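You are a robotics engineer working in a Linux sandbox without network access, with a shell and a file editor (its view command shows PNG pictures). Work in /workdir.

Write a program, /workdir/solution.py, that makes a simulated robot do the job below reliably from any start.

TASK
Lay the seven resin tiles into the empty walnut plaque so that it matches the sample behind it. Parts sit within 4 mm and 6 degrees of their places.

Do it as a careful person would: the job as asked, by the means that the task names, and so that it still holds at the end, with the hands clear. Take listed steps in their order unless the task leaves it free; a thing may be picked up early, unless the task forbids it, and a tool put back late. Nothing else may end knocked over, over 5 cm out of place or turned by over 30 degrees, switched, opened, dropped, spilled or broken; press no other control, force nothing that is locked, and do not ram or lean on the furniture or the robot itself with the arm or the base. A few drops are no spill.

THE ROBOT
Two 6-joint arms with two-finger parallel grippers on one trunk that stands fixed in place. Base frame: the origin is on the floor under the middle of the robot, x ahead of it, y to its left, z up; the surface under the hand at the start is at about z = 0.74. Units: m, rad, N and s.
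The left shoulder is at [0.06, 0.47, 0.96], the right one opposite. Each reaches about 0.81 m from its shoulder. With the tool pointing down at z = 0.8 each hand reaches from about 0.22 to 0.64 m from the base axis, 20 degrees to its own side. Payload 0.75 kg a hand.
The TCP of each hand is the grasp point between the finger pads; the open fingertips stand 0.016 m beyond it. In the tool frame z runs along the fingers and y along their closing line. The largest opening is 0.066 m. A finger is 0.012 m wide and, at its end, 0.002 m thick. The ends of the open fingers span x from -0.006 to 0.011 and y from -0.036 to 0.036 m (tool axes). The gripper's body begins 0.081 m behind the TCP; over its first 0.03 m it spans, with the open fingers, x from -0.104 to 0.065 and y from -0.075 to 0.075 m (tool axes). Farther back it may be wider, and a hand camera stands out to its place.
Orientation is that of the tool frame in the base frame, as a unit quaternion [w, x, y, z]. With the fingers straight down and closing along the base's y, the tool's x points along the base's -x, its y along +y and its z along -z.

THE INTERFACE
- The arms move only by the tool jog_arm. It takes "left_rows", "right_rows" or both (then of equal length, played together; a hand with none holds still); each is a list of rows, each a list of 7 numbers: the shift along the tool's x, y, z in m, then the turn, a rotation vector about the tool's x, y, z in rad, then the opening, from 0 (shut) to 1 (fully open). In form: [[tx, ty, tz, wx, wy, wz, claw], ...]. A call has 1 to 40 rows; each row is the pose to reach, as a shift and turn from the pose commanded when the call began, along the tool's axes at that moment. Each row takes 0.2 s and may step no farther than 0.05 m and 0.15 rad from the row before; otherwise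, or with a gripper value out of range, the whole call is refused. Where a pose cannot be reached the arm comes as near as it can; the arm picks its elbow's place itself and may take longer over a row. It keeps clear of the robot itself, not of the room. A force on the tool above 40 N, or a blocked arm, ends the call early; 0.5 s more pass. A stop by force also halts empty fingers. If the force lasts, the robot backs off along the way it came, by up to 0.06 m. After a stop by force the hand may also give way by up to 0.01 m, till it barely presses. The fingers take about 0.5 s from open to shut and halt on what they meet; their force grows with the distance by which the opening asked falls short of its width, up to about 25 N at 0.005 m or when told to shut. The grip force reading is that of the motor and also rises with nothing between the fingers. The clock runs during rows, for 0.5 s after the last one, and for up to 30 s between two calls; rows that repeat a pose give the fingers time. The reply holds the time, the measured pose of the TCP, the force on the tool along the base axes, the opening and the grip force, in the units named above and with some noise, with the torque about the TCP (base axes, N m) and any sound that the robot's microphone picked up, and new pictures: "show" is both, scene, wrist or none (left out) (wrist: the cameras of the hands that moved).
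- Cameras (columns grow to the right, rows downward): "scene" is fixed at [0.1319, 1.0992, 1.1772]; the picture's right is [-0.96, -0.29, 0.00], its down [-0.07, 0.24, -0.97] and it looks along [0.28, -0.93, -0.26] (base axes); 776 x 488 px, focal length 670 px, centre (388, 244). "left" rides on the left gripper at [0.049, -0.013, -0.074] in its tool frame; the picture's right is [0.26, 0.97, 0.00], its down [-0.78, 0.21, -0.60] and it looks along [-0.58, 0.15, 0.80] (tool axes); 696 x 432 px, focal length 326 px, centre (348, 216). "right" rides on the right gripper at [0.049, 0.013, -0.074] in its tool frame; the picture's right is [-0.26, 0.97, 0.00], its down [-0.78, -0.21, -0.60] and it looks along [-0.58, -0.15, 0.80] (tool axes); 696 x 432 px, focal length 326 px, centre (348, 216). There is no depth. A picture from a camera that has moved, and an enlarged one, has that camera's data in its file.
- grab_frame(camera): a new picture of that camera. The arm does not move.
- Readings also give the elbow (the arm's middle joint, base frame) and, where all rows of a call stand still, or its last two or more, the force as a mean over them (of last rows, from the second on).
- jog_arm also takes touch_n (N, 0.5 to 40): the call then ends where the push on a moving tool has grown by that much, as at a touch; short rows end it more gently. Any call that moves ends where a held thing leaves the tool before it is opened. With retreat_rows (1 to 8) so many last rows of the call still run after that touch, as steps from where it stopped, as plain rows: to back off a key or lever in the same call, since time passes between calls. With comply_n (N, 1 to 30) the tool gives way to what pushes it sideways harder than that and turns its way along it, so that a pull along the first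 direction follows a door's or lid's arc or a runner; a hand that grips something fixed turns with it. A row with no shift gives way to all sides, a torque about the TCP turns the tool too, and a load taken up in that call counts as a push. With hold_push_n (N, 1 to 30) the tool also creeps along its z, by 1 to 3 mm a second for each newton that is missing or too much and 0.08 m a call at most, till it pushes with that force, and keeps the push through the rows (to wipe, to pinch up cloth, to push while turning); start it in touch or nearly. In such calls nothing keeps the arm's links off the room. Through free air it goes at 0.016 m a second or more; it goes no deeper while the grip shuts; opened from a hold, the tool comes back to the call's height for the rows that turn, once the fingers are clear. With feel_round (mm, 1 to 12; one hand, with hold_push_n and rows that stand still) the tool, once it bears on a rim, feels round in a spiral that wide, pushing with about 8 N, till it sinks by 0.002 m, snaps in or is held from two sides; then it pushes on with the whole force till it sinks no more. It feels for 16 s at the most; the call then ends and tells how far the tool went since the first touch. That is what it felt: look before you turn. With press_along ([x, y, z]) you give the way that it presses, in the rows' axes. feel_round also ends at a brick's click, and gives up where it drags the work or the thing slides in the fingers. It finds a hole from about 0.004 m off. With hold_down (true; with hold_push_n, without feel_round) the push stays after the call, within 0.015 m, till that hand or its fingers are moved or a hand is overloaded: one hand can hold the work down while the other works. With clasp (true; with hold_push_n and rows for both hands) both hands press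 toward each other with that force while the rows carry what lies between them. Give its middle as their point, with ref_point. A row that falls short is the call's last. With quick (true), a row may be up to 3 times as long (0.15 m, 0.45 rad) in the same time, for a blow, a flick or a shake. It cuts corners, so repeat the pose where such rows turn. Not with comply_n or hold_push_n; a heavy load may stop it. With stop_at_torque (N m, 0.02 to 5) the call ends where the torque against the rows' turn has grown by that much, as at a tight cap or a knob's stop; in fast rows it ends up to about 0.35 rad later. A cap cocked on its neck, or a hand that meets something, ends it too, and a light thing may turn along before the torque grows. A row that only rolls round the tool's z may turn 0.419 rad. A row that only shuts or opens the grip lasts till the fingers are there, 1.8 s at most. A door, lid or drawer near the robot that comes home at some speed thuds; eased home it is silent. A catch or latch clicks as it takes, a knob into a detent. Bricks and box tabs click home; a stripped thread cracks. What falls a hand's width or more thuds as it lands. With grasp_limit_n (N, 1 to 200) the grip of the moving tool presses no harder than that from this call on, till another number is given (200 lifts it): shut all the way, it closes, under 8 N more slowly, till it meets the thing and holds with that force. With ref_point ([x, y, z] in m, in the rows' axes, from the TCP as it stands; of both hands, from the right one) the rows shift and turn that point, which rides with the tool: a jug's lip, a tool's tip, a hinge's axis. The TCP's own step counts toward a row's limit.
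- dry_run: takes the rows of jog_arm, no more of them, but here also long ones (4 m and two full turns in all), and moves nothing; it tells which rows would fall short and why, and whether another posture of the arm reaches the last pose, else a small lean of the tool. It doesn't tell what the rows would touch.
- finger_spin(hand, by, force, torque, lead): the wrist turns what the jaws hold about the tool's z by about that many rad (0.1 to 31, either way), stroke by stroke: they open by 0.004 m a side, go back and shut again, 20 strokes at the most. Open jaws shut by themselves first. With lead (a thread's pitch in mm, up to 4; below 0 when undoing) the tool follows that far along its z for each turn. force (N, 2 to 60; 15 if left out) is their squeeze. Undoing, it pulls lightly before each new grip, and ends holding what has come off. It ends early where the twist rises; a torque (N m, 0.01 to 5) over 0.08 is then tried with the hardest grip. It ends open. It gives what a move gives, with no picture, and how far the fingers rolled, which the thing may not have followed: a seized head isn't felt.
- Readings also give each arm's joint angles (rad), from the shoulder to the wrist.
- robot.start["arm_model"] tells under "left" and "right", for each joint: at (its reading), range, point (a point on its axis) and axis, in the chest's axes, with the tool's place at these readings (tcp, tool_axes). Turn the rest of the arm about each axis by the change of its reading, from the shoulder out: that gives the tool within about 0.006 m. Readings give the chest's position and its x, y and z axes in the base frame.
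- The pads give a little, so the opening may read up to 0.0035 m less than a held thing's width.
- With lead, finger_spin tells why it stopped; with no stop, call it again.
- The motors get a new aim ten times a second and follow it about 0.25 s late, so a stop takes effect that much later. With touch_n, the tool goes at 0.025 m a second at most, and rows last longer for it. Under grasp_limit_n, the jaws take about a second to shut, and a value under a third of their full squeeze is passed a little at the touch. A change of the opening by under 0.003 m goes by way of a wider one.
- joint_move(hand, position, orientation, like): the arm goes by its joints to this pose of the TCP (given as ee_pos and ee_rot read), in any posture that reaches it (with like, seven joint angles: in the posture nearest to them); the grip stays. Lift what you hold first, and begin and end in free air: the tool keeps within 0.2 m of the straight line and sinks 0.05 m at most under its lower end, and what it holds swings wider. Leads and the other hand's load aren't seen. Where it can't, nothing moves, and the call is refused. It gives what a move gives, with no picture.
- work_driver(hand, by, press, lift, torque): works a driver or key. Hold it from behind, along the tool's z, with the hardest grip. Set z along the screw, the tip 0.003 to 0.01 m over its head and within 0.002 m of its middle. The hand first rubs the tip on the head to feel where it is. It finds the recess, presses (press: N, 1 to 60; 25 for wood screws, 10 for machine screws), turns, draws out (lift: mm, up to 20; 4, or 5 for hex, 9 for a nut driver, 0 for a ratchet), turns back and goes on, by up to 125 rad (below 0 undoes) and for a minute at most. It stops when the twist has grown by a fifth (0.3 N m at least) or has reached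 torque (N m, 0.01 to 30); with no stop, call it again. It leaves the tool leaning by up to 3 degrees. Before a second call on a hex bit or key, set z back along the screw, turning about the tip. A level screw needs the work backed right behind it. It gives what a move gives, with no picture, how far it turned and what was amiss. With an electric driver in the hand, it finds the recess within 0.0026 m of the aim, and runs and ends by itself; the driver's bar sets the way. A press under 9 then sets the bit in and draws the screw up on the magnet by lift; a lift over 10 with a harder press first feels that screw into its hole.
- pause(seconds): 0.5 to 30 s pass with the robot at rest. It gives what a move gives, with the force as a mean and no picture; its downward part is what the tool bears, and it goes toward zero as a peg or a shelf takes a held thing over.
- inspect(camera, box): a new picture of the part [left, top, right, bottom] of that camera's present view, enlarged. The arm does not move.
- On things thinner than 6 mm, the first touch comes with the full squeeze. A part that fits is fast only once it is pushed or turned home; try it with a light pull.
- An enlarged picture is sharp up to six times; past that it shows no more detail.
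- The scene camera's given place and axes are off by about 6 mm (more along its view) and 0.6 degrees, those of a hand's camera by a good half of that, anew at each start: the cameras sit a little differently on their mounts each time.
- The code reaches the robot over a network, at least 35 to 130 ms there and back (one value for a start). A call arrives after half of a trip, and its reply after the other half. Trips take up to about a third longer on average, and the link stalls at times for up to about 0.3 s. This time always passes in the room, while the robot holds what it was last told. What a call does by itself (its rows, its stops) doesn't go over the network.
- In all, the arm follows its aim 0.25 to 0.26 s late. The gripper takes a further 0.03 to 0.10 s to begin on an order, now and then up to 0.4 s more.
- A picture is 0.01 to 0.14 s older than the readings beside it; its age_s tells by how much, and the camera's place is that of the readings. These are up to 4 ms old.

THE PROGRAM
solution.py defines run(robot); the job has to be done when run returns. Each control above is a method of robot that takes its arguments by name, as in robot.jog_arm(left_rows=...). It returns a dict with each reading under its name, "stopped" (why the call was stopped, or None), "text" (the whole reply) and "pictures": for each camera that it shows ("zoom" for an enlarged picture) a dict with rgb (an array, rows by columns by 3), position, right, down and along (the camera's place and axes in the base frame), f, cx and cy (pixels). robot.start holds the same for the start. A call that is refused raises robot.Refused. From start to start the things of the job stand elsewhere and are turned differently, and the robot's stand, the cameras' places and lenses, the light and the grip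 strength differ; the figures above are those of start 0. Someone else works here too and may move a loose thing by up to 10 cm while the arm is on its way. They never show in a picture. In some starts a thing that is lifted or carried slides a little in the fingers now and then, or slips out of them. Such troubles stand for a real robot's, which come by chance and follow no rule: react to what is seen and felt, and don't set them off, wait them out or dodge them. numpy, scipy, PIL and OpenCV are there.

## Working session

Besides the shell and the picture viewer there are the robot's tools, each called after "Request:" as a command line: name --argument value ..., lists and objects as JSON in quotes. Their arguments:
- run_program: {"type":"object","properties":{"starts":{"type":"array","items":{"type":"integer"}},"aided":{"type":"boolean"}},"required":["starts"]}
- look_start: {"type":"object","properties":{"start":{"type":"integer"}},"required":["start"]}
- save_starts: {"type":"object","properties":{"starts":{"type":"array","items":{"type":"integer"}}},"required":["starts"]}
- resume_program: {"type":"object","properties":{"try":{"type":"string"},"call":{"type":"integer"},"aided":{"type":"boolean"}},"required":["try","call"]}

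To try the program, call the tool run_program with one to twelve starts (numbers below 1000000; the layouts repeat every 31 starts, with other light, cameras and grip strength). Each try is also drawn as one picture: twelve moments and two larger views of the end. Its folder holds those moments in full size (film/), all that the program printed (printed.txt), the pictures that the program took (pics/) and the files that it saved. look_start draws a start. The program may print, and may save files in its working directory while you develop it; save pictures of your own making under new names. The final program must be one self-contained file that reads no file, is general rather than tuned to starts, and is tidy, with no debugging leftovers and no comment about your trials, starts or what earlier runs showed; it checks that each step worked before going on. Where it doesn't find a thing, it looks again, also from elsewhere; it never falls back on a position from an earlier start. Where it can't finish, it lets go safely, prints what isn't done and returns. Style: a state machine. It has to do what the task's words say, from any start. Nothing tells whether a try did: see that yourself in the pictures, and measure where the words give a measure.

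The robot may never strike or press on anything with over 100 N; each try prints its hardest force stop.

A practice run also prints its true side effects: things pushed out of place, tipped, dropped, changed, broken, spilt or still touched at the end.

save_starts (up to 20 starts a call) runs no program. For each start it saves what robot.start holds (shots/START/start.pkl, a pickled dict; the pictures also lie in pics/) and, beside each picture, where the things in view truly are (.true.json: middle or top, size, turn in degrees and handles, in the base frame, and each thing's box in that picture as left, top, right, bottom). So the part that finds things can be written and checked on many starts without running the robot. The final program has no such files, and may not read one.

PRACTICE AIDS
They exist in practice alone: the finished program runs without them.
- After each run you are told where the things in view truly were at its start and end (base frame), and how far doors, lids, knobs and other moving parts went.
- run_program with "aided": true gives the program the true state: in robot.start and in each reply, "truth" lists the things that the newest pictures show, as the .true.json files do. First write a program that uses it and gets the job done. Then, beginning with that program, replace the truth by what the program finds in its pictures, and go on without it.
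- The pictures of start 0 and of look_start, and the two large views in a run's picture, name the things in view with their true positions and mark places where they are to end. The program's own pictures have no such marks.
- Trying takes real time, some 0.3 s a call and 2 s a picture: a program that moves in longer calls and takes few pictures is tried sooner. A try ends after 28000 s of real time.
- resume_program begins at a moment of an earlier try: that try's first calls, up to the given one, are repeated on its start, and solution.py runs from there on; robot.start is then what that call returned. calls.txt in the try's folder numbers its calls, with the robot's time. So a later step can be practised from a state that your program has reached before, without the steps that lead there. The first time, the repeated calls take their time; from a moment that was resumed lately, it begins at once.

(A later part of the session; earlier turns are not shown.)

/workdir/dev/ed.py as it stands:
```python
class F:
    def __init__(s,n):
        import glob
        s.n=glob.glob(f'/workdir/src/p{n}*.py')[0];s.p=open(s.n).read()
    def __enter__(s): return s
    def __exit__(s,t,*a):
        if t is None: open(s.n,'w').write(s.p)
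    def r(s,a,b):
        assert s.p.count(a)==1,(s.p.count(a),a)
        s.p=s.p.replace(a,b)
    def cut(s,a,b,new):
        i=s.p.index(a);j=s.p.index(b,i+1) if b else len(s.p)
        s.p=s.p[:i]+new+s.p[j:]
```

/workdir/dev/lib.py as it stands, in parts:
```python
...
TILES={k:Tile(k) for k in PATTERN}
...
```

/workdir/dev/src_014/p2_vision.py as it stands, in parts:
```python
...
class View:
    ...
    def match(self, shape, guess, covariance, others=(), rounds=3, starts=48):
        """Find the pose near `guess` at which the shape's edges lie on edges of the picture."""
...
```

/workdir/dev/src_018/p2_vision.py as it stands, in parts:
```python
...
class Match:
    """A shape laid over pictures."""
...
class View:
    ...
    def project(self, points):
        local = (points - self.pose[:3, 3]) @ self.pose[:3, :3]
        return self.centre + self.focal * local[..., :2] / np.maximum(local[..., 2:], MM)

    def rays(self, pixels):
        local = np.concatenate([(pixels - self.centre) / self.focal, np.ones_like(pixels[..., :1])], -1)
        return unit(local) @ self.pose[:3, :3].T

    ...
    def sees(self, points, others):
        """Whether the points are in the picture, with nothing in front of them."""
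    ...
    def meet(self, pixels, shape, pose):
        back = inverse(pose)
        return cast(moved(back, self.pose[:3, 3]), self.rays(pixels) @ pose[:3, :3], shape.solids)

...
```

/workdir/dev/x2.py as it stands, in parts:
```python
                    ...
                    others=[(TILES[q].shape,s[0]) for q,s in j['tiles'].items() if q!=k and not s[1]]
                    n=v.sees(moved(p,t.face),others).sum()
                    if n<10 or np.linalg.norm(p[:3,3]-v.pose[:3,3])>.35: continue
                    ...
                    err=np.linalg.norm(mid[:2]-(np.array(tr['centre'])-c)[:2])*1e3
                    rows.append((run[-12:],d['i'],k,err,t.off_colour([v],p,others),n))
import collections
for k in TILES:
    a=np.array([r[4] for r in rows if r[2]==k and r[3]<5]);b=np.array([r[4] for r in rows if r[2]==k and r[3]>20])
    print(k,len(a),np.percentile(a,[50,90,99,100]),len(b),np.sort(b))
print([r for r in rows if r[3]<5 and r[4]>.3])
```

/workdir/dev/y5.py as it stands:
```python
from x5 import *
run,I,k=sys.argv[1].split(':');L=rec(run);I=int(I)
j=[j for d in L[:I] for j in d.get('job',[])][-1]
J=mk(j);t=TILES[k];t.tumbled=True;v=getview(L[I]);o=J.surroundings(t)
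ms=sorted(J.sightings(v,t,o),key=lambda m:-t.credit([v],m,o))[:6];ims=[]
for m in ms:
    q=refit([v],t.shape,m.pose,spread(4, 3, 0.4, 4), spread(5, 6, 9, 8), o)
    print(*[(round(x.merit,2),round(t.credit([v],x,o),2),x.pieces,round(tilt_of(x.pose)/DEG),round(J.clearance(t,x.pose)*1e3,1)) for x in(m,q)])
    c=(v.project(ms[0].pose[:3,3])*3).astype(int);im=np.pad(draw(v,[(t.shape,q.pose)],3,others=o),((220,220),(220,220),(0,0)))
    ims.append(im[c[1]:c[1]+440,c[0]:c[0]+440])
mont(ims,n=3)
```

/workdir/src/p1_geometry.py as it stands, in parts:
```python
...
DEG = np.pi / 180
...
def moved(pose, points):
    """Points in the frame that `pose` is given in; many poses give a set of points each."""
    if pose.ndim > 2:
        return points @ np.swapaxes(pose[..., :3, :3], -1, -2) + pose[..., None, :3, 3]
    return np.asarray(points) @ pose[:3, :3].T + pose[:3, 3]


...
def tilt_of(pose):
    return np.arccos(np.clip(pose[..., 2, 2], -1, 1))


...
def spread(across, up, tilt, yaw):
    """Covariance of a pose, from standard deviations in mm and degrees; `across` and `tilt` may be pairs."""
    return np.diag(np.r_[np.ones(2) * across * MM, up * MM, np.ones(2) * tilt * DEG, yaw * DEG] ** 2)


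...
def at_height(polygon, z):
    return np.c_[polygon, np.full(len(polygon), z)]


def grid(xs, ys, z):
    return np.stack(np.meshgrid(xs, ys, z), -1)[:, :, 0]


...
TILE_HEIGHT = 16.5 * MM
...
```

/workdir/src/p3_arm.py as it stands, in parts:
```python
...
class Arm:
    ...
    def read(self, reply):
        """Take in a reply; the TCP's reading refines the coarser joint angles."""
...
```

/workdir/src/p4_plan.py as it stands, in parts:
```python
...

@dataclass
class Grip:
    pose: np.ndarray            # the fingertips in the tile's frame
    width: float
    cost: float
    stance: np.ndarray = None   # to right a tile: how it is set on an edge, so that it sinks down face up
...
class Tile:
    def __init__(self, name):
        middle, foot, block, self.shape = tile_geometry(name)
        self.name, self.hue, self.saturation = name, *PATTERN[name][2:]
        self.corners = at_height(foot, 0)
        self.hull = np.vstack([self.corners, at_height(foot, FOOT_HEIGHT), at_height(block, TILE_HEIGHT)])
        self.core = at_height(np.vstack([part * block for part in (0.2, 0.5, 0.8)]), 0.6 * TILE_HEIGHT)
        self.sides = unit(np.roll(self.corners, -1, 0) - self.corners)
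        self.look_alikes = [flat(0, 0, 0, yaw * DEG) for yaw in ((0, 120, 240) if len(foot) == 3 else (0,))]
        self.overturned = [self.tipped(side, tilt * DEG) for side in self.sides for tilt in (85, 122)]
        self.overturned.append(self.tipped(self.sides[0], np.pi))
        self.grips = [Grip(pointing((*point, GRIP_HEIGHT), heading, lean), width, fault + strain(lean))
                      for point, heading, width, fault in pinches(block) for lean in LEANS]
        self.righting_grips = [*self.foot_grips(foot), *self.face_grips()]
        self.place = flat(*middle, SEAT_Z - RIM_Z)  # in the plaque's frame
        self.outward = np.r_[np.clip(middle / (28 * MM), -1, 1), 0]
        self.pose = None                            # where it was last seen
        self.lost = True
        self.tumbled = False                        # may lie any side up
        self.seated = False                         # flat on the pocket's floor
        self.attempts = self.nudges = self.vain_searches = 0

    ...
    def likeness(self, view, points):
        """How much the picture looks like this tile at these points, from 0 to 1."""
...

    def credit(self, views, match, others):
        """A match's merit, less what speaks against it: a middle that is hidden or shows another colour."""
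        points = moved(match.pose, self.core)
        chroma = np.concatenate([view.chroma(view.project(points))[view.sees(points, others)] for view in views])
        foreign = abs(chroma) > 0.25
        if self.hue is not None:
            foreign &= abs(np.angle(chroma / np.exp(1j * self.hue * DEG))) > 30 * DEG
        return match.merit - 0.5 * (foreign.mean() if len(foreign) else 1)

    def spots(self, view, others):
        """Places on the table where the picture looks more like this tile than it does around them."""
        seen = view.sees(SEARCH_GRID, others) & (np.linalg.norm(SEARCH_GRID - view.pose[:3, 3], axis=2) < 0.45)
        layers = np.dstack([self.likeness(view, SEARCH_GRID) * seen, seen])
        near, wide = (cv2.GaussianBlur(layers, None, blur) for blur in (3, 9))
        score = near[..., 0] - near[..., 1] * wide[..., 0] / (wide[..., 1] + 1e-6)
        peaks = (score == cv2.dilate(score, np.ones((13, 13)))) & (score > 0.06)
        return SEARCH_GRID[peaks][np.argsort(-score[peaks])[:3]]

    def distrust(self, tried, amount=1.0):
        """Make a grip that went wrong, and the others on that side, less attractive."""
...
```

View /tmp/a.png

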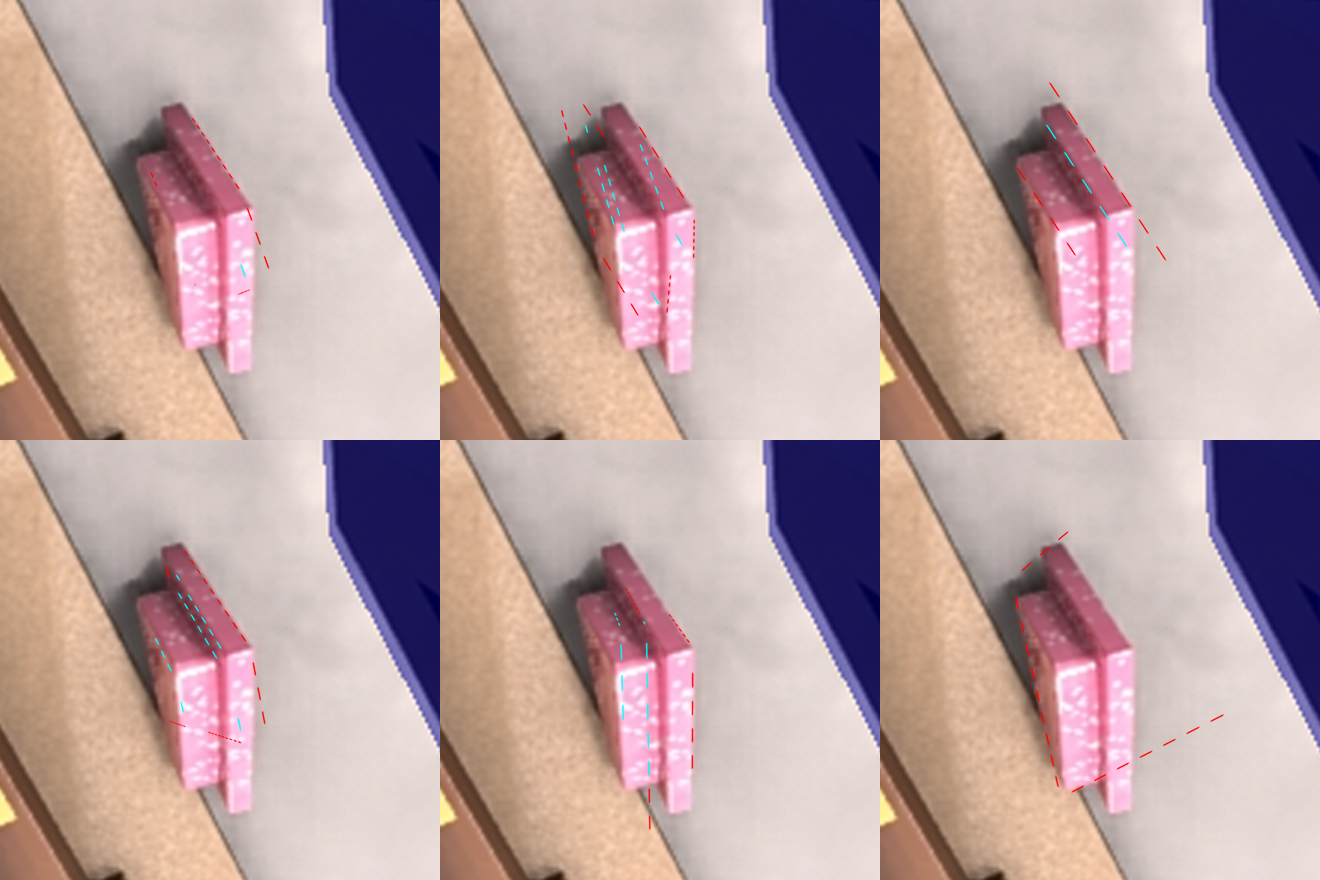

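```bash
cd /workdir/dev; python - <<'E'
from ed import F
with F(4) as f:
    f.r("        self.core = at_height(np.vstack([part * block for part in (0.2, 0.5, 0.8)]), 0.6 * TILE_HEIGHT)\n","")
    f.cut('    def credit(','    def spots(','''    def credit(self, views, match, others):
        """A match's merit, less what the colours say against it: foreign ones within its outline, its own around it."""
        wrong = shown = 1
        for view in views:
            corners = view.project(moved(match.pose, self.hull))
            pixels = corners.mean(0) + np.ptp(corners, axis=0).max() * OUTLINE_GRID
            depth = view.meet(pixels, self.shape, match.pose)[0]
            inside = depth < np.inf
            points = view.pose[:3, 3] + view.rays(pixels) * np.where(inside, depth, 0.01)[..., None]
            seen, chroma = view.sees(points, others), view.chroma(pixels)
            foreign, own = abs(chroma) > 0.25, False
            if self.hue is not None:
                foreign &= abs(np.angle(chroma / np.exp(1j * self.hue * DEG))) > 30 * DEG
                own = self.likeness(view, points) > 0.5
            wrong += (np.where(inside, foreign, own) & seen).sum()
            shown += (inside & seen).sum()
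        return match.merit - 0.5 * min(wrong / shown, 1)

''')
    f.r("\n\n\n@dataclass\nclass Grip","\nOUTLINE_GRID = grid(*[np.linspace(-0.8, 0.8, 30)] * 2, 0)[..., :2]\n\n\n@dataclass\nclass Grip")
E
python - <<'E'
s=open('x2.py').read()
s=s.replace("n=v.sees(moved(p,t.face),others).sum()","n=v.sees(moved(p,t.hull[-9:]),others).sum()+2").replace("t.off_colour([v],p,others),n)","-2*t.credit([v],Match(p),others),seated)").replace("01[56]_","01[58]_")
s=s[:s.index("import collections")]+'''
for k in TILES:
  for se in (0,1):
    a=np.array([r[4] for r in rows if r[2]==k and r[3]<3 and r[5]==se])
    print(k,se,len(a),np.percentile(a,[50,90,99,100]))
'''
open('x2b.py','w').write(s)
E
python x2b.py
```

```text
blue 0 70 [0.01 0.04 0.04 0.04]
blue 1 279 [0.03 0.05 0.11 0.17]
orange 0 90 [0.02 0.11 0.25 0.31]
orange 1 229 [0.19 0.62 1.   1.  ]
teal 0 108 [0.02 0.05 0.07 0.2 ]
teal 1 199 [0.02 0.05 0.11 0.15]
green 0 137 [0.02 0.07 0.13 0.16]
green 1 146 [0.04 0.06 0.17 0.38]
pink 0 53 [0.02 0.07 0.09 0.09]
pink 1 112 [0.05 0.08 0.12 0.13]
purple 0 82 [0.02 0.06 0.15 0.17]
purple 1 66 [0.03 0.05 0.09 0.1 ]
white 0 187 [0.01 0.02 0.12 0.16]
white 1 24 [0.01 0.04 0.06 0.06]
```

```bash
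cd /workdir/dev; python - <<'E'
from ed import F
with F(4) as f:
    f.r("own = self.likeness(view, points) > 0.5","own = (self.likeness(view, points) > 0.5) & (abs(chroma) > 0.7 * abs(chroma[inside]).max(initial=0))")
with F(5) as f:
    f.r("spread(6, 3, 1, 10))\n","spread(6, 3, 1, 10))\n            play += spread(4, 4, 6, 0) * (tilt_of(rest) > 0)\n")
E
python x2b.py;  python y5.py 018_start132:272:pink | sed 's/np.float64//g'
```

```text
blue 0 70 [0.01 0.01 0.01 0.01]
blue 1 279 [0.01 0.04 0.09 0.11]
orange 0 90 [0.01 0.01 0.02 0.03]
orange 1 229 [0.01 0.03 0.06 0.07]
teal 0 108 [0.01 0.01 0.02 0.03]
teal 1 199 [0.01 0.02 0.07 0.08]
green 0 137 [0.01 0.06 0.1  0.11]
green 1 146 [0.04 0.06 0.17 0.38]
pink 0 53 [0.01 0.05 0.09 0.09]
pink 1 112 [0.02 0.05 0.1  0.12]
purple 0 82 [0.01 0.02 0.04 0.05]
purple 1 66 [0.02 0.04 0.06 0.07]
white 0 187 [0.01 0.02 0.12 0.16]
white 1 24 [0.01 0.04 0.06 0.06]
((0.53), (0.5), 52, 81, (6.1)) ((0.48), (0.44), 56, 81, (10.6))
((0.53), (0.5), 43, 94, (0.9)) ((0.5), (0.46), 51, 97, (2.9))
((0.54), (0.48), 36, 93, (0.3)) ((0.56), (0.49), 34, 93, (-1.4))
((0.51), (0.47), 45, 81, (8.5)) ((0.65), (0.62), 20, 82, (6.6))
((0.49), (0.44), 39, 103, (3.3)) ((0.49), (0.44), 39, 103, (6.9))
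((0.45), (0.42), 32, 122, (-11.7)) ((0.33), (0.31), 52, 121, (-13.6))
```

View /tmp/a.png

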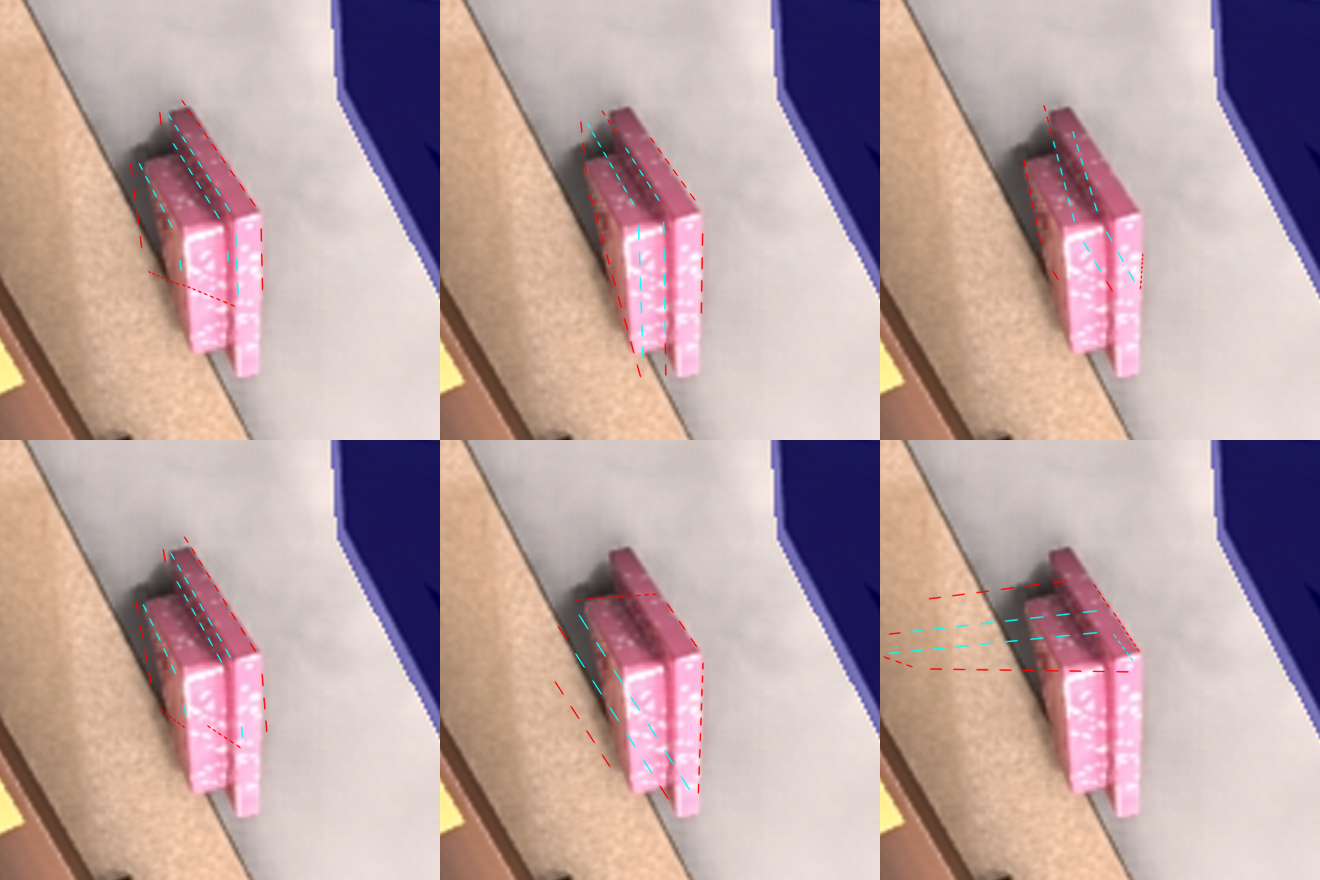

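```bash
cd /workdir; ls; ls dev; wc -l src/*; cat build.sh; diff -r src dev/src_018 | wc -l
```

```text
__pycache__
build.sh
dev
pics
runs
shots
solution.py
src
start0
ba18.pkl
base.py
c1.py
c2.py
c3.py
c4.py
cal.py
cal18.pkl
cal18b.pkl
drop.py
ed.py
f1.py
f2.py
flip.py
io_.py
job1.py
job2.py
lib.py
mont.py
rec.py
show.py
src_014
src_015
src_017
src_018
sum.sh
t1.pkl
t1.py
t2.py
t3.py
t4.py
t5.py
t6.pkl
t6.py
t7.py
trace.py
truths.pkl
u1.py
u10.py
u11.py
u12.py
u2.py
u3.py
u4.py
u5.py
u6.py
u7.py
u8.pkl
u8.py
u9.py
w1.py
w2.py
w3.py
w4.py
w5.py
w6.py
w7.py
x1.py
x2.py
x2b.py
x3.pkl
x3.py
x4.py
x5.py
x6.py
x7.py
x8.py
x9.py
y1.py
y2.py
y3.py
y4.py
y5.py
  210 src/p1_geometry.py
  209 src/p2_vision.py
  256 src/p3_arm.py
  217 src/p4_plan.py
  531 src/p5_job.py
 1423 total
#!/bin/sh
cd /workdir
cat src/p*.py > solution.py
[ "$1" = final ] || cat dev/trace.py dev/rec.py >> solution.py
python -m pyflakes solution.py 2>/dev/null; python -m py_compile solution.py
353
```

```bash
cd /workdir; cat src/p1*.py src/p2*.py
```

```text
"""Lay seven resin tiles into the walnut plaque so that it matches the sample."""
import itertools
from dataclasses import dataclass

import cv2
import numpy as np
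from scipy.ndimage import gaussian_filter1d
from scipy.spatial.transform import Rotation

MM = 1e-3
DEG = np.pi / 180


# ---------------------------------------------------------------- geometry

def frame(shift=(0, 0, 0), turn=(0, 0, 0)):
    """A 4x4 pose from a shift and a rotation vector."""
    pose = np.eye(4)
    pose[:3, :3] = cv2.Rodrigues(np.array(turn, float))[0]
    pose[:3, 3] = shift
    return pose


def flat(x, y, z, yaw=0.0):
    return frame((x, y, z), (0, 0, yaw))


def nudge(vector):
    return frame(vector[:3], vector[3:])


def as_vector(pose):
    return np.r_[pose[:3, 3], Rotation.from_matrix(pose[:3, :3]).as_rotvec()]


def inverse(pose):
    return np.linalg.inv(pose)


def moved(pose, points):
    """Points in the frame that `pose` is given in; many poses give a set of points each."""
    if pose.ndim > 2:
        return points @ np.swapaxes(pose[..., :3, :3], -1, -2) + pose[..., None, :3, 3]
    return np.asarray(points) @ pose[:3, :3].T + pose[:3, 3]


def shifted(pose, shift):
    pose = pose.copy()
    pose[..., :3, 3] += shift
    return pose


def raised(pose, height):
    return shifted(pose, (0, 0, height))


def backed_off(pose, distance):
    return pose @ frame((0, 0, -distance))


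def levelled(pose, z):
    return flat(*pose[:2, 3], z, yaw_of(pose))


def yaw_of(pose):
    return np.arctan2(pose[1, 0] - pose[0, 1], pose[0, 0] + pose[1, 1])


def tilt_of(pose):
    return np.arccos(np.clip(pose[..., 2, 2], -1, 1))


def angle_between(pose, other):
    return np.linalg.norm(as_vector(inverse(pose) @ other)[3:])


def adjoint(pose):
    """Maps a small motion given in the frame `pose` to the frame that `pose` is given in."""
    out = np.zeros((6, 6))
    out[:3, :3] = out[3:, 3:] = pose[:3, :3]
    out[:3, 3:] = np.cross(pose[:3, 3], pose[:3, :3].T).T
    return out


def spread(across, up, tilt, yaw):
    """Covariance of a pose, from standard deviations in mm and degrees; `across` and `tilt` may be pairs."""
    return np.diag(np.r_[np.ones(2) * across * MM, up * MM, np.ones(2) * tilt * DEG, yaw * DEG] ** 2)


def carried_over(pose, covariance):
    """A covariance given in the frame `pose`, in the frame that `pose` is given in."""
    return adjoint(pose) @ covariance @ adjoint(pose).T


def unit(vectors):
    return vectors / (np.linalg.norm(vectors, axis=-1, keepdims=True) + 1e-12)


def normals(polygon):
    """Outward normals of the sides of a counter-clockwise polygon."""
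    return unit((np.roll(polygon, -1, 0) - polygon)[:, ::-1] * (1, -1))


def inset(polygon, distance):
    after = normals(polygon)
    before = np.roll(after, 1, 0)
    return polygon - distance * (after + before) / (1 + (after * before).sum(1, keepdims=True))


def rounded(polygon, radius):
    after = normals(polygon)
    before = np.roll(after, 1, 0)
    arcs = np.stack([before, unit(before + after), after], 1)
    return (inset(polygon, radius)[:, None] + radius * arcs).reshape(-1, 2)


def rectangle(x0, x1, y0, y1):
    return np.array([(x1, y1), (x0, y1), (x0, y0), (x1, y0)], float)


def at_height(polygon, z):
    return np.c_[polygon, np.full(len(polygon), z)]


def grid(xs, ys, z):
    return np.stack(np.meshgrid(xs, ys, z), -1)[:, :, 0]


def prism(polygon, bottom, top):
    """A convex solid as rows (normal, offset) of its faces."""
    out = normals(polygon)
    return np.vstack([np.c_[at_height(out, 0), (out * polygon).sum(1)], (0, 0, 1, top), (0, 0, -1, -bottom)])


def outside(solid, points):
    """About how far the points lie outside a convex solid."""
    return (points @ solid[:, :3].T - solid[:, 3]).max(-1)


def pieces(start, end, length, trim=0.0):
    """A straight edge, less `trim` at either end, cut into short pieces."""
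    full = np.linalg.norm(end - start)
    count = int(round((full - 2 * trim) / length))
    marks = start + unit(end - start) * np.linspace(trim, full - trim, max(count, 0) + 1)[:, None]
    return np.stack([marks[:-1], marks[1:]], 1)


def ring(polygon, z, length, trim):
    corners = at_height(polygon, z)
    return np.vstack([pieces(a, b, length, trim) for a, b in zip(corners, np.roll(corners, -1, 0))])


# ---------------------------------------------------------------- the parts

@dataclass
class Shape:
    """What a thing looks like, in its own frame."""
    edges: np.ndarray           # short pieces of its straight edges
    solids: list                # convex solids that make it up
    tint: tuple = (0, 0, 0)     # weights on log RGB that rate it above its background


TABLE_Z = 0.74
BOARD_Z = TABLE_Z + 9 * MM
RIM_Z = BOARD_Z + 17.7 * MM
POCKET_DEPTH = 6.3 * MM
SEAT_Z = RIM_Z - 4.8 * MM       # the underside of a tile that lies in the pocket
PLAQUE_OUTLINE = rectangle(-82, 82, -110, 110) * MM
POCKET = rectangle(-57, 57, -85, 85) * MM
NAME_PLATE = rectangle(-77.5, -61.5, -45, 45) * MM
PLAQUE = Shape(
    np.vstack([ring(PLAQUE_OUTLINE, 0, 12 * MM, 4 * MM), ring(NAME_PLATE, 1 * MM, 12 * MM, 2 * MM),
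               ring(POCKET, 0, 10 * MM, 3 * MM), ring(POCKET, -POCKET_DEPTH, 10 * MM, 3 * MM)]),
    [prism(np.array([PLAQUE_OUTLINE[i - 1], PLAQUE_OUTLINE[i], POCKET[i], POCKET[i - 1]]), -POCKET_DEPTH, 0)
     for i in range(4)])
BOARD = rectangle(-125, 405, -370, 370) * MM
SAMPLE_FACE = frame((230 * MM, 0, 105 * MM), (0, -60 * DEG, 0))
# The room that the sample on its easel takes up, in the plaque's frame.
EASEL = Shape(None, [prism(rectangle(155, 330, -130, 130) * MM, -30 * MM, 70 * MM),
                     prism(rectangle(180, 330, -130, 130) * MM, 0, 190 * MM)])

# A tile is a thin foot with a smaller raised block on it.
FOOT_HEIGHT = 5.6 * MM
TILE_HEIGHT = 16.5 * MM
BLOCK_INSET = 6.8 * MM
BLOCK_RADIUS = 3 * MM
HALF_SEAM = 0.5 * MM
# In the order of laying: corners in the pattern (mm to the right and up), tint, hue in degrees, least saturation.
PATTERN_SIZE = np.array([168, 112])
PATTERN = {
    "blue": ([(0, 0), (58, 0), (58, 44), (0, 66)], (-0.5, -0.5, 1), -115, 0.15),
    "orange": ([(128, 0), (168, 0), (168, 70), (118, 56)], (1, -0.2, -0.8), 66, 0.45),
    "teal": ([(0, 66), (58, 44), (58, 112), (0, 112)], (-1, 0.9, 0.1), -152, 0.15),
    "green": ([(118, 56), (168, 70), (168, 112), (106, 112)], (-0.6, 1, -0.4), 154, 0.12),
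    "pink": ([(58, 0), (128, 0), (118, 56), (58, 24)], (0.6, -1, 0.6), -4, 0.12),
    "purple": ([(58, 88), (118, 56), (106, 112), (58, 112)], (0.1, -1, 0.9), -57, 0.15),
    "white": ([(58, 24), (118, 56), (58, 88)], (-0.25, 0, 0.9), None, 0),
}


def tile_geometry(name):
    corners, tint = PATTERN[name][:2]
    outline = inset((np.array(corners) - PATTERN_SIZE / 2)[:, ::-1] * (MM, -MM), HALF_SEAM)
    middle = outline.mean(0)
    foot = outline - middle
    block = rounded(inset(foot, BLOCK_INSET), BLOCK_RADIUS)
    shape = Shape(np.vstack([ring(foot, 0, 7 * MM, 2 * MM), ring(foot, FOOT_HEIGHT, 7 * MM, 2 * MM),
                             ring(block, FOOT_HEIGHT, 7 * MM, MM), ring(block, TILE_HEIGHT, 7 * MM, MM)]),
                  [prism(foot, 0, FOOT_HEIGHT), prism(block, FOOT_HEIGHT, TILE_HEIGHT)], tint)
    return middle, foot, block, shape


# ---------------------------------------------------------------- vision

def finger_shape(gap):
    """The outline of both fingers as their camera sees it, in the fingertips' frame."""
    front, back = np.array([4.9 * MM, gap / 2 - 0.2 * MM, 0]), np.array([-4.9 * MM, gap / 2 - 0.2 * MM, 0])
    outer = front + (0, 2.1 * MM, 0)
    edges = np.vstack([pieces(outer, outer + 30 * MM * FINGER_OUTER, 4 * MM, MM), pieces(front, back, 2 * MM, MM),
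                       pieces(back, back + 44 * MM * FINGER_INNER, 5 * MM, MM)])
    return Shape(np.vstack([edges, edges * (1, -1, 1)]), [])


FINGER_OUTER = np.array([0.202, 0.440, -1])
FINGER_INNER = np.array([-0.358, 0.101, -1])
FINGER_HULLS = [np.array(points) * MM for points in (
    [(5, 0, 0), (5, 2, 0), (-5, 0, 0), (17, 28.5, -60), (-36, 8.5, -86), (-36, 45, -86)],
    [(20, 9, -50), (20, 27, -46), (14, 36, -46), (20, 9, -70), (20, 36, -70), (-30, 9, -80), (-30, 50, -60)])]


def cast(origin, rays, solids):
    """Distance along each ray to the first face that it meets, and a number for that face."""
    distance, face = np.full(rays.shape[:-1], np.inf), np.full(rays.shape[:-1], -1)
    for index, solid in enumerate(solids):
        slope = rays @ solid[:, :3].T + 1e-12
        reach = (solid[:, 3] - solid[:, :3] @ origin) / slope
        entries = np.where(slope < 0, reach, -np.inf)
        enter, leave = entries.max(-1), np.where(slope > 0, reach, np.inf).min(-1)
        hit = (enter < leave) & (leave > 0) & (enter < distance)
        distance[hit], face[hit] = enter[hit], 100 * index + entries.argmax(-1)[hit]
    return distance, face


def contrast(difference):
    """The size of an RGB difference; a change of colour counts more than one of brightness."""
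    return np.sqrt(difference.mean(-1) ** 2 + 9 * difference.var(-1))


@dataclass
class Match:
    """A shape laid over pictures."""
    pose: np.ndarray
    information: np.ndarray = None      # how tightly the pictures pin the pose, in the shape's frame
    pieces: int = 0                     # edge pieces that should show
    support: float = 0.0                # the share of them that do

    @property
    def merit(self):
        return self.support * self.pieces / (self.pieces + 4)


class View:
    """One picture of a hand's camera, and the camera's pose."""

    def __init__(self, picture, pose, grey=(0, 0, 0)):
        self.rgb, self.pose, self.focal, self.grey = picture["rgb"], pose, picture["f"], np.array(grey)
        self.centre = np.array([picture["cx"], picture["cy"]]) - 0.5
        self.levels = self.rgb.astype(np.float32)
        self.free = np.zeros(self.rgb.shape[:2], np.uint8)
        self.free[3:-3, 3:-3] = 1

    def mask_fingers(self, tips, gap):
        hidden = np.zeros_like(self.free)
        for hull, side in itertools.product(FINGER_HULLS, (-1, 1)):
            pixels = self.project(moved(tips, (hull + (0, gap / 2, 0)) * (1, side, 1)))
            cv2.fillConvexPoly(hidden, cv2.convexHull(pixels.round().astype(np.int32)), 1)
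        self.free[cv2.dilate(hidden, np.ones((7, 7))) > 0] = 0

    def project(self, points):
        local = (points - self.pose[:3, 3]) @ self.pose[:3, :3]
        return self.centre + self.focal * local[..., :2] / np.maximum(local[..., 2:], MM)

    def rays(self, pixels):
        local = np.concatenate([(pixels - self.centre) / self.focal, np.ones_like(pixels[..., :1])], -1)
        return unit(local) @ self.pose[:3, :3].T

    def slid(self, pose, z):
        """The pose moved along its line of sight to this height."""
        sight = pose[:3, 3] - self.pose[:3, 3]
        return shifted(pose, (z - pose[2, 3]) * sight / sight[2])

    def is_free(self, pixels):
        spots = np.clip(pixels.round(), 0, np.array(self.free.shape[::-1]) - 1).astype(int)
        return self.free[spots[..., 1], spots[..., 0]] > 0

    def colours(self, pixels):
        spots = pixels.astype(np.float32).reshape(len(pixels), -1, 2)
        levels = cv2.remap(self.levels, spots, None, cv2.INTER_LINEAR, borderMode=cv2.BORDER_REPLICATE)
        return levels.reshape(*pixels.shape[:-1], 3)

    def chroma(self, pixels):
        """Colours as complex numbers, with the hue as their angle and the saturation as their size."""
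        red, green, blue = np.moveaxis(np.log((self.colours(pixels) + 8) / (self.grey + 8)), -1, 0)
        return (red - green) / np.sqrt(2) + 1j * (red + green - 2 * blue) / np.sqrt(6)

    def sees(self, points, others):
        """Whether the points are in the picture, with nothing in front of them."""
        pixels = self.project(points)
        clear = self.is_free(pixels)
        depth = np.linalg.norm(points - self.pose[:3, 3], axis=-1)
        for shape, pose in others:
            clear[clear] = self.meet(pixels[clear], shape, pose)[0] > depth[clear] - 2 * MM
        return clear

    def meet(self, pixels, shape, pose):
        back = inverse(pose)
        return cast(moved(back, self.pose[:3, 3]), self.rays(pixels) @ pose[:3, :3], shape.solids)

    def visible_edges(self, shape, pose, others):
        """The edge pieces that should show, each with the side (+1, -1, 0: none) on which the shape ends."""
        points = moved(pose, shape.edges)
        ends = self.project(points)
        across = unit((ends[:, 1] - ends[:, 0])[:, ::-1] * (1, -1))
        around = ends[:, :, None] + np.array([-3, 3])[:, None] * across[:, None, None]
        beside = ends.mean(1)[:, None] + np.array([-2.5, -0.2, 0.2, 2.5])[:, None] * across[:, None]
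        depth = np.linalg.norm(points - self.pose[:3, 3], axis=2)
        keep = self.is_free(around).all((1, 2))
        distance, face = self.meet(beside, shape, pose)
        side = (face[:, 2] < 0).astype(int) - (face[:, 1] < 0)
        keep &= distance[:, 1:3].min(1) > depth.mean(1) - 2 * MM
        clear = face[:, [0, 3]] == face[:, [1, 2]]
        if any(shape.tint):
            clear |= side[:, None] == (1, -1)
        keep &= clear.all(1)
        for other, other_pose in others:
            keep[keep] = (self.meet(around[keep], other, other_pose)[0] > depth[keep, :, None] - 2 * MM).all((1, 2))
        return np.flatnonzero(keep), side[keep]

    def edge_candidates(self, edges, side, tint, pose, radius):
        """The strongest steps in colour across each edge piece: their offsets in pixels, and strengths."""
        ends = self.project(moved(pose, edges))
        across = unit((ends[:, 1] - ends[:, 0])[:, ::-1] * (1, -1))
        offsets = np.arange(-2 * radius - 4, 2 * radius + 5) / 2
        along = ends[:, :1] + np.linspace(0, 1, 7)[:, None] * (ends[:, 1:] - ends[:, :1])
        pixels = along[:, None] + offsets[:, None, None] * across[:, None, None]
        profile = np.sort(self.colours(pixels), axis=2)[:, :, 1:5].mean(2)
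        level = gaussian_filter1d(profile, 6, axis=1, mode="nearest")
        slope = 2 * gaussian_filter1d(profile, 1.4, axis=1, order=1, mode="nearest")
        size = contrast(slope)
        relative = slope / (level + 25)
        step = contrast(relative)
        strength = step ** 2 / (step ** 2 + 0.025 ** 2)
        if any(tint):
            fall = -side[:, None] * (relative @ tint)
            strength *= np.where(side[:, None] == 0, 0.6, 0.35 + 0.65 * np.clip(fall / 0.03, 0, 1))
        before, here, after = size[:, :-2], size[:, 1:-1], size[:, 2:]
        peak = (here > before) & (here >= after) & self.is_free(pixels[:, 1:-1, 3])
        places = offsets[1:-1] + 0.25 * peak * (after - before) / np.maximum(2 * here - before - after, 1e-6)
        strength = strength[:, 1:-1] * peak
        best = np.argsort(-strength, axis=1)[:, :9]
        strength = np.take_along_axis(strength, best, 1)
        strength[:, 3 + radius // 6:] = 0
        return np.take_along_axis(places, best, 1), strength

    def edge_motion(self, edges, pose):
        """Pixels that each edge piece moves across itself for a small motion of its shape."""
        ends = self.project(moved(pose, edges))
        across = unit((ends[:, 1] - ends[:, 0])[:, ::-1] * (1, -1))
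        middle = moved(pose, edges.mean(1))
        pull = np.stack([((self.project(middle + 1e-5 * axis) - self.project(middle)) * across).sum(1) / 1e-5
                         for axis in pose[:3, :3].T], 1)
        return np.c_[pull, np.cross(edges.mean(1), pull)]

    def evidence(self, shape, pose, covariance, others, widest):
        """For each edge piece that should show: how it moves, the steps near it, and what it could score."""
        seen, side = self.visible_edges(shape, pose, others)
        if len(seen) < 6:
            return None
        motion = self.edge_motion(shape.edges[seen], pose)
        doubt = np.sqrt(((motion @ covariance) * motion).sum(1))
        radius = int(np.clip(3 * doubt.mean() + 2, 4, widest))
        places, strength = self.edge_candidates(shape.edges[seen], side, shape.tint, pose, radius)
        return motion, doubt, places, strength, np.where((side == 0) & any(shape.tint), 0.6, 1)


def fit(views, shape, guess, covariance, others=(), starts=48):
    """Find the pose near `guess` at which the shape's edges lie on edges of the pictures."""
    pose, stiffness = guess, inverse(covariance)
    scatter = np.random.default_rng(0).normal(size=(starts, 6)) @ np.linalg.cholesky(covariance).T
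    scatter[0] = 0
    for widest in (40, 8, 4):
        evidence = list(filter(None, (view.evidence(shape, pose, covariance, others, widest) for view in views)))
        if not evidence:
            return Match(guess)
        motion, doubt, places, strength, full = map(np.concatenate, zip(*evidence))
        used = max(strength.any(0).sum(), 1)
        places, strength = places[:, :used], strength[:, :used]
        radius = np.clip(3 * doubt.mean() + 2, 4, widest)
        noise = 0.6 + 0.15 * MM * np.linalg.norm(motion[:, :3], axis=1)
        so_far = as_vector(inverse(guess) @ pose)
        trials = scatter * min(1.2, radius / (2.5 * doubt.mean()))
        for blur in np.geomspace(max(radius / 4, 1.2), 1, 7):
            miss = (places - (trials @ motion.T)[:, :, None]) / (blur * noise[:, None])
            vote = strength * np.exp(-0.5 * miss ** 2)
            vote /= (vote.sum(2, keepdims=True) + 0.2) * blur * noise[:, None] ** 2
            information = (motion.T * vote.sum(2)[:, None]) @ motion
            drive = (vote * places).sum(2) @ motion - stiffness @ so_far
            trials = np.linalg.solve(information + stiffness, drive[:, :, None])[:, :, 0]
        miss = (places - (trials @ motion.T)[:, :, None]) / noise[:, None]
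        score = (strength * np.exp(-0.5 * miss ** 2)).max(2).sum(1)
        best = np.argmax(score - 0.3 * (((trials + so_far) @ stiffness) * (trials + so_far)).sum(1))
        pose = pose @ nudge(trials[best])
    return Match(pose, information[best], len(full), score[best] / full.sum())


def refit(views, shape, guess, narrow, wide, others=(), rate=lambda match: match.merit):
    """Fit with little doubt and with much, and believe the second only if it rates clearly better."""
    near, far = fit(views, shape, guess, narrow, others), fit(views, shape, guess, wide, others, starts=200)
    return far if rate(far) > rate(near) + 0.06 / np.sqrt(len(views)) else near
```

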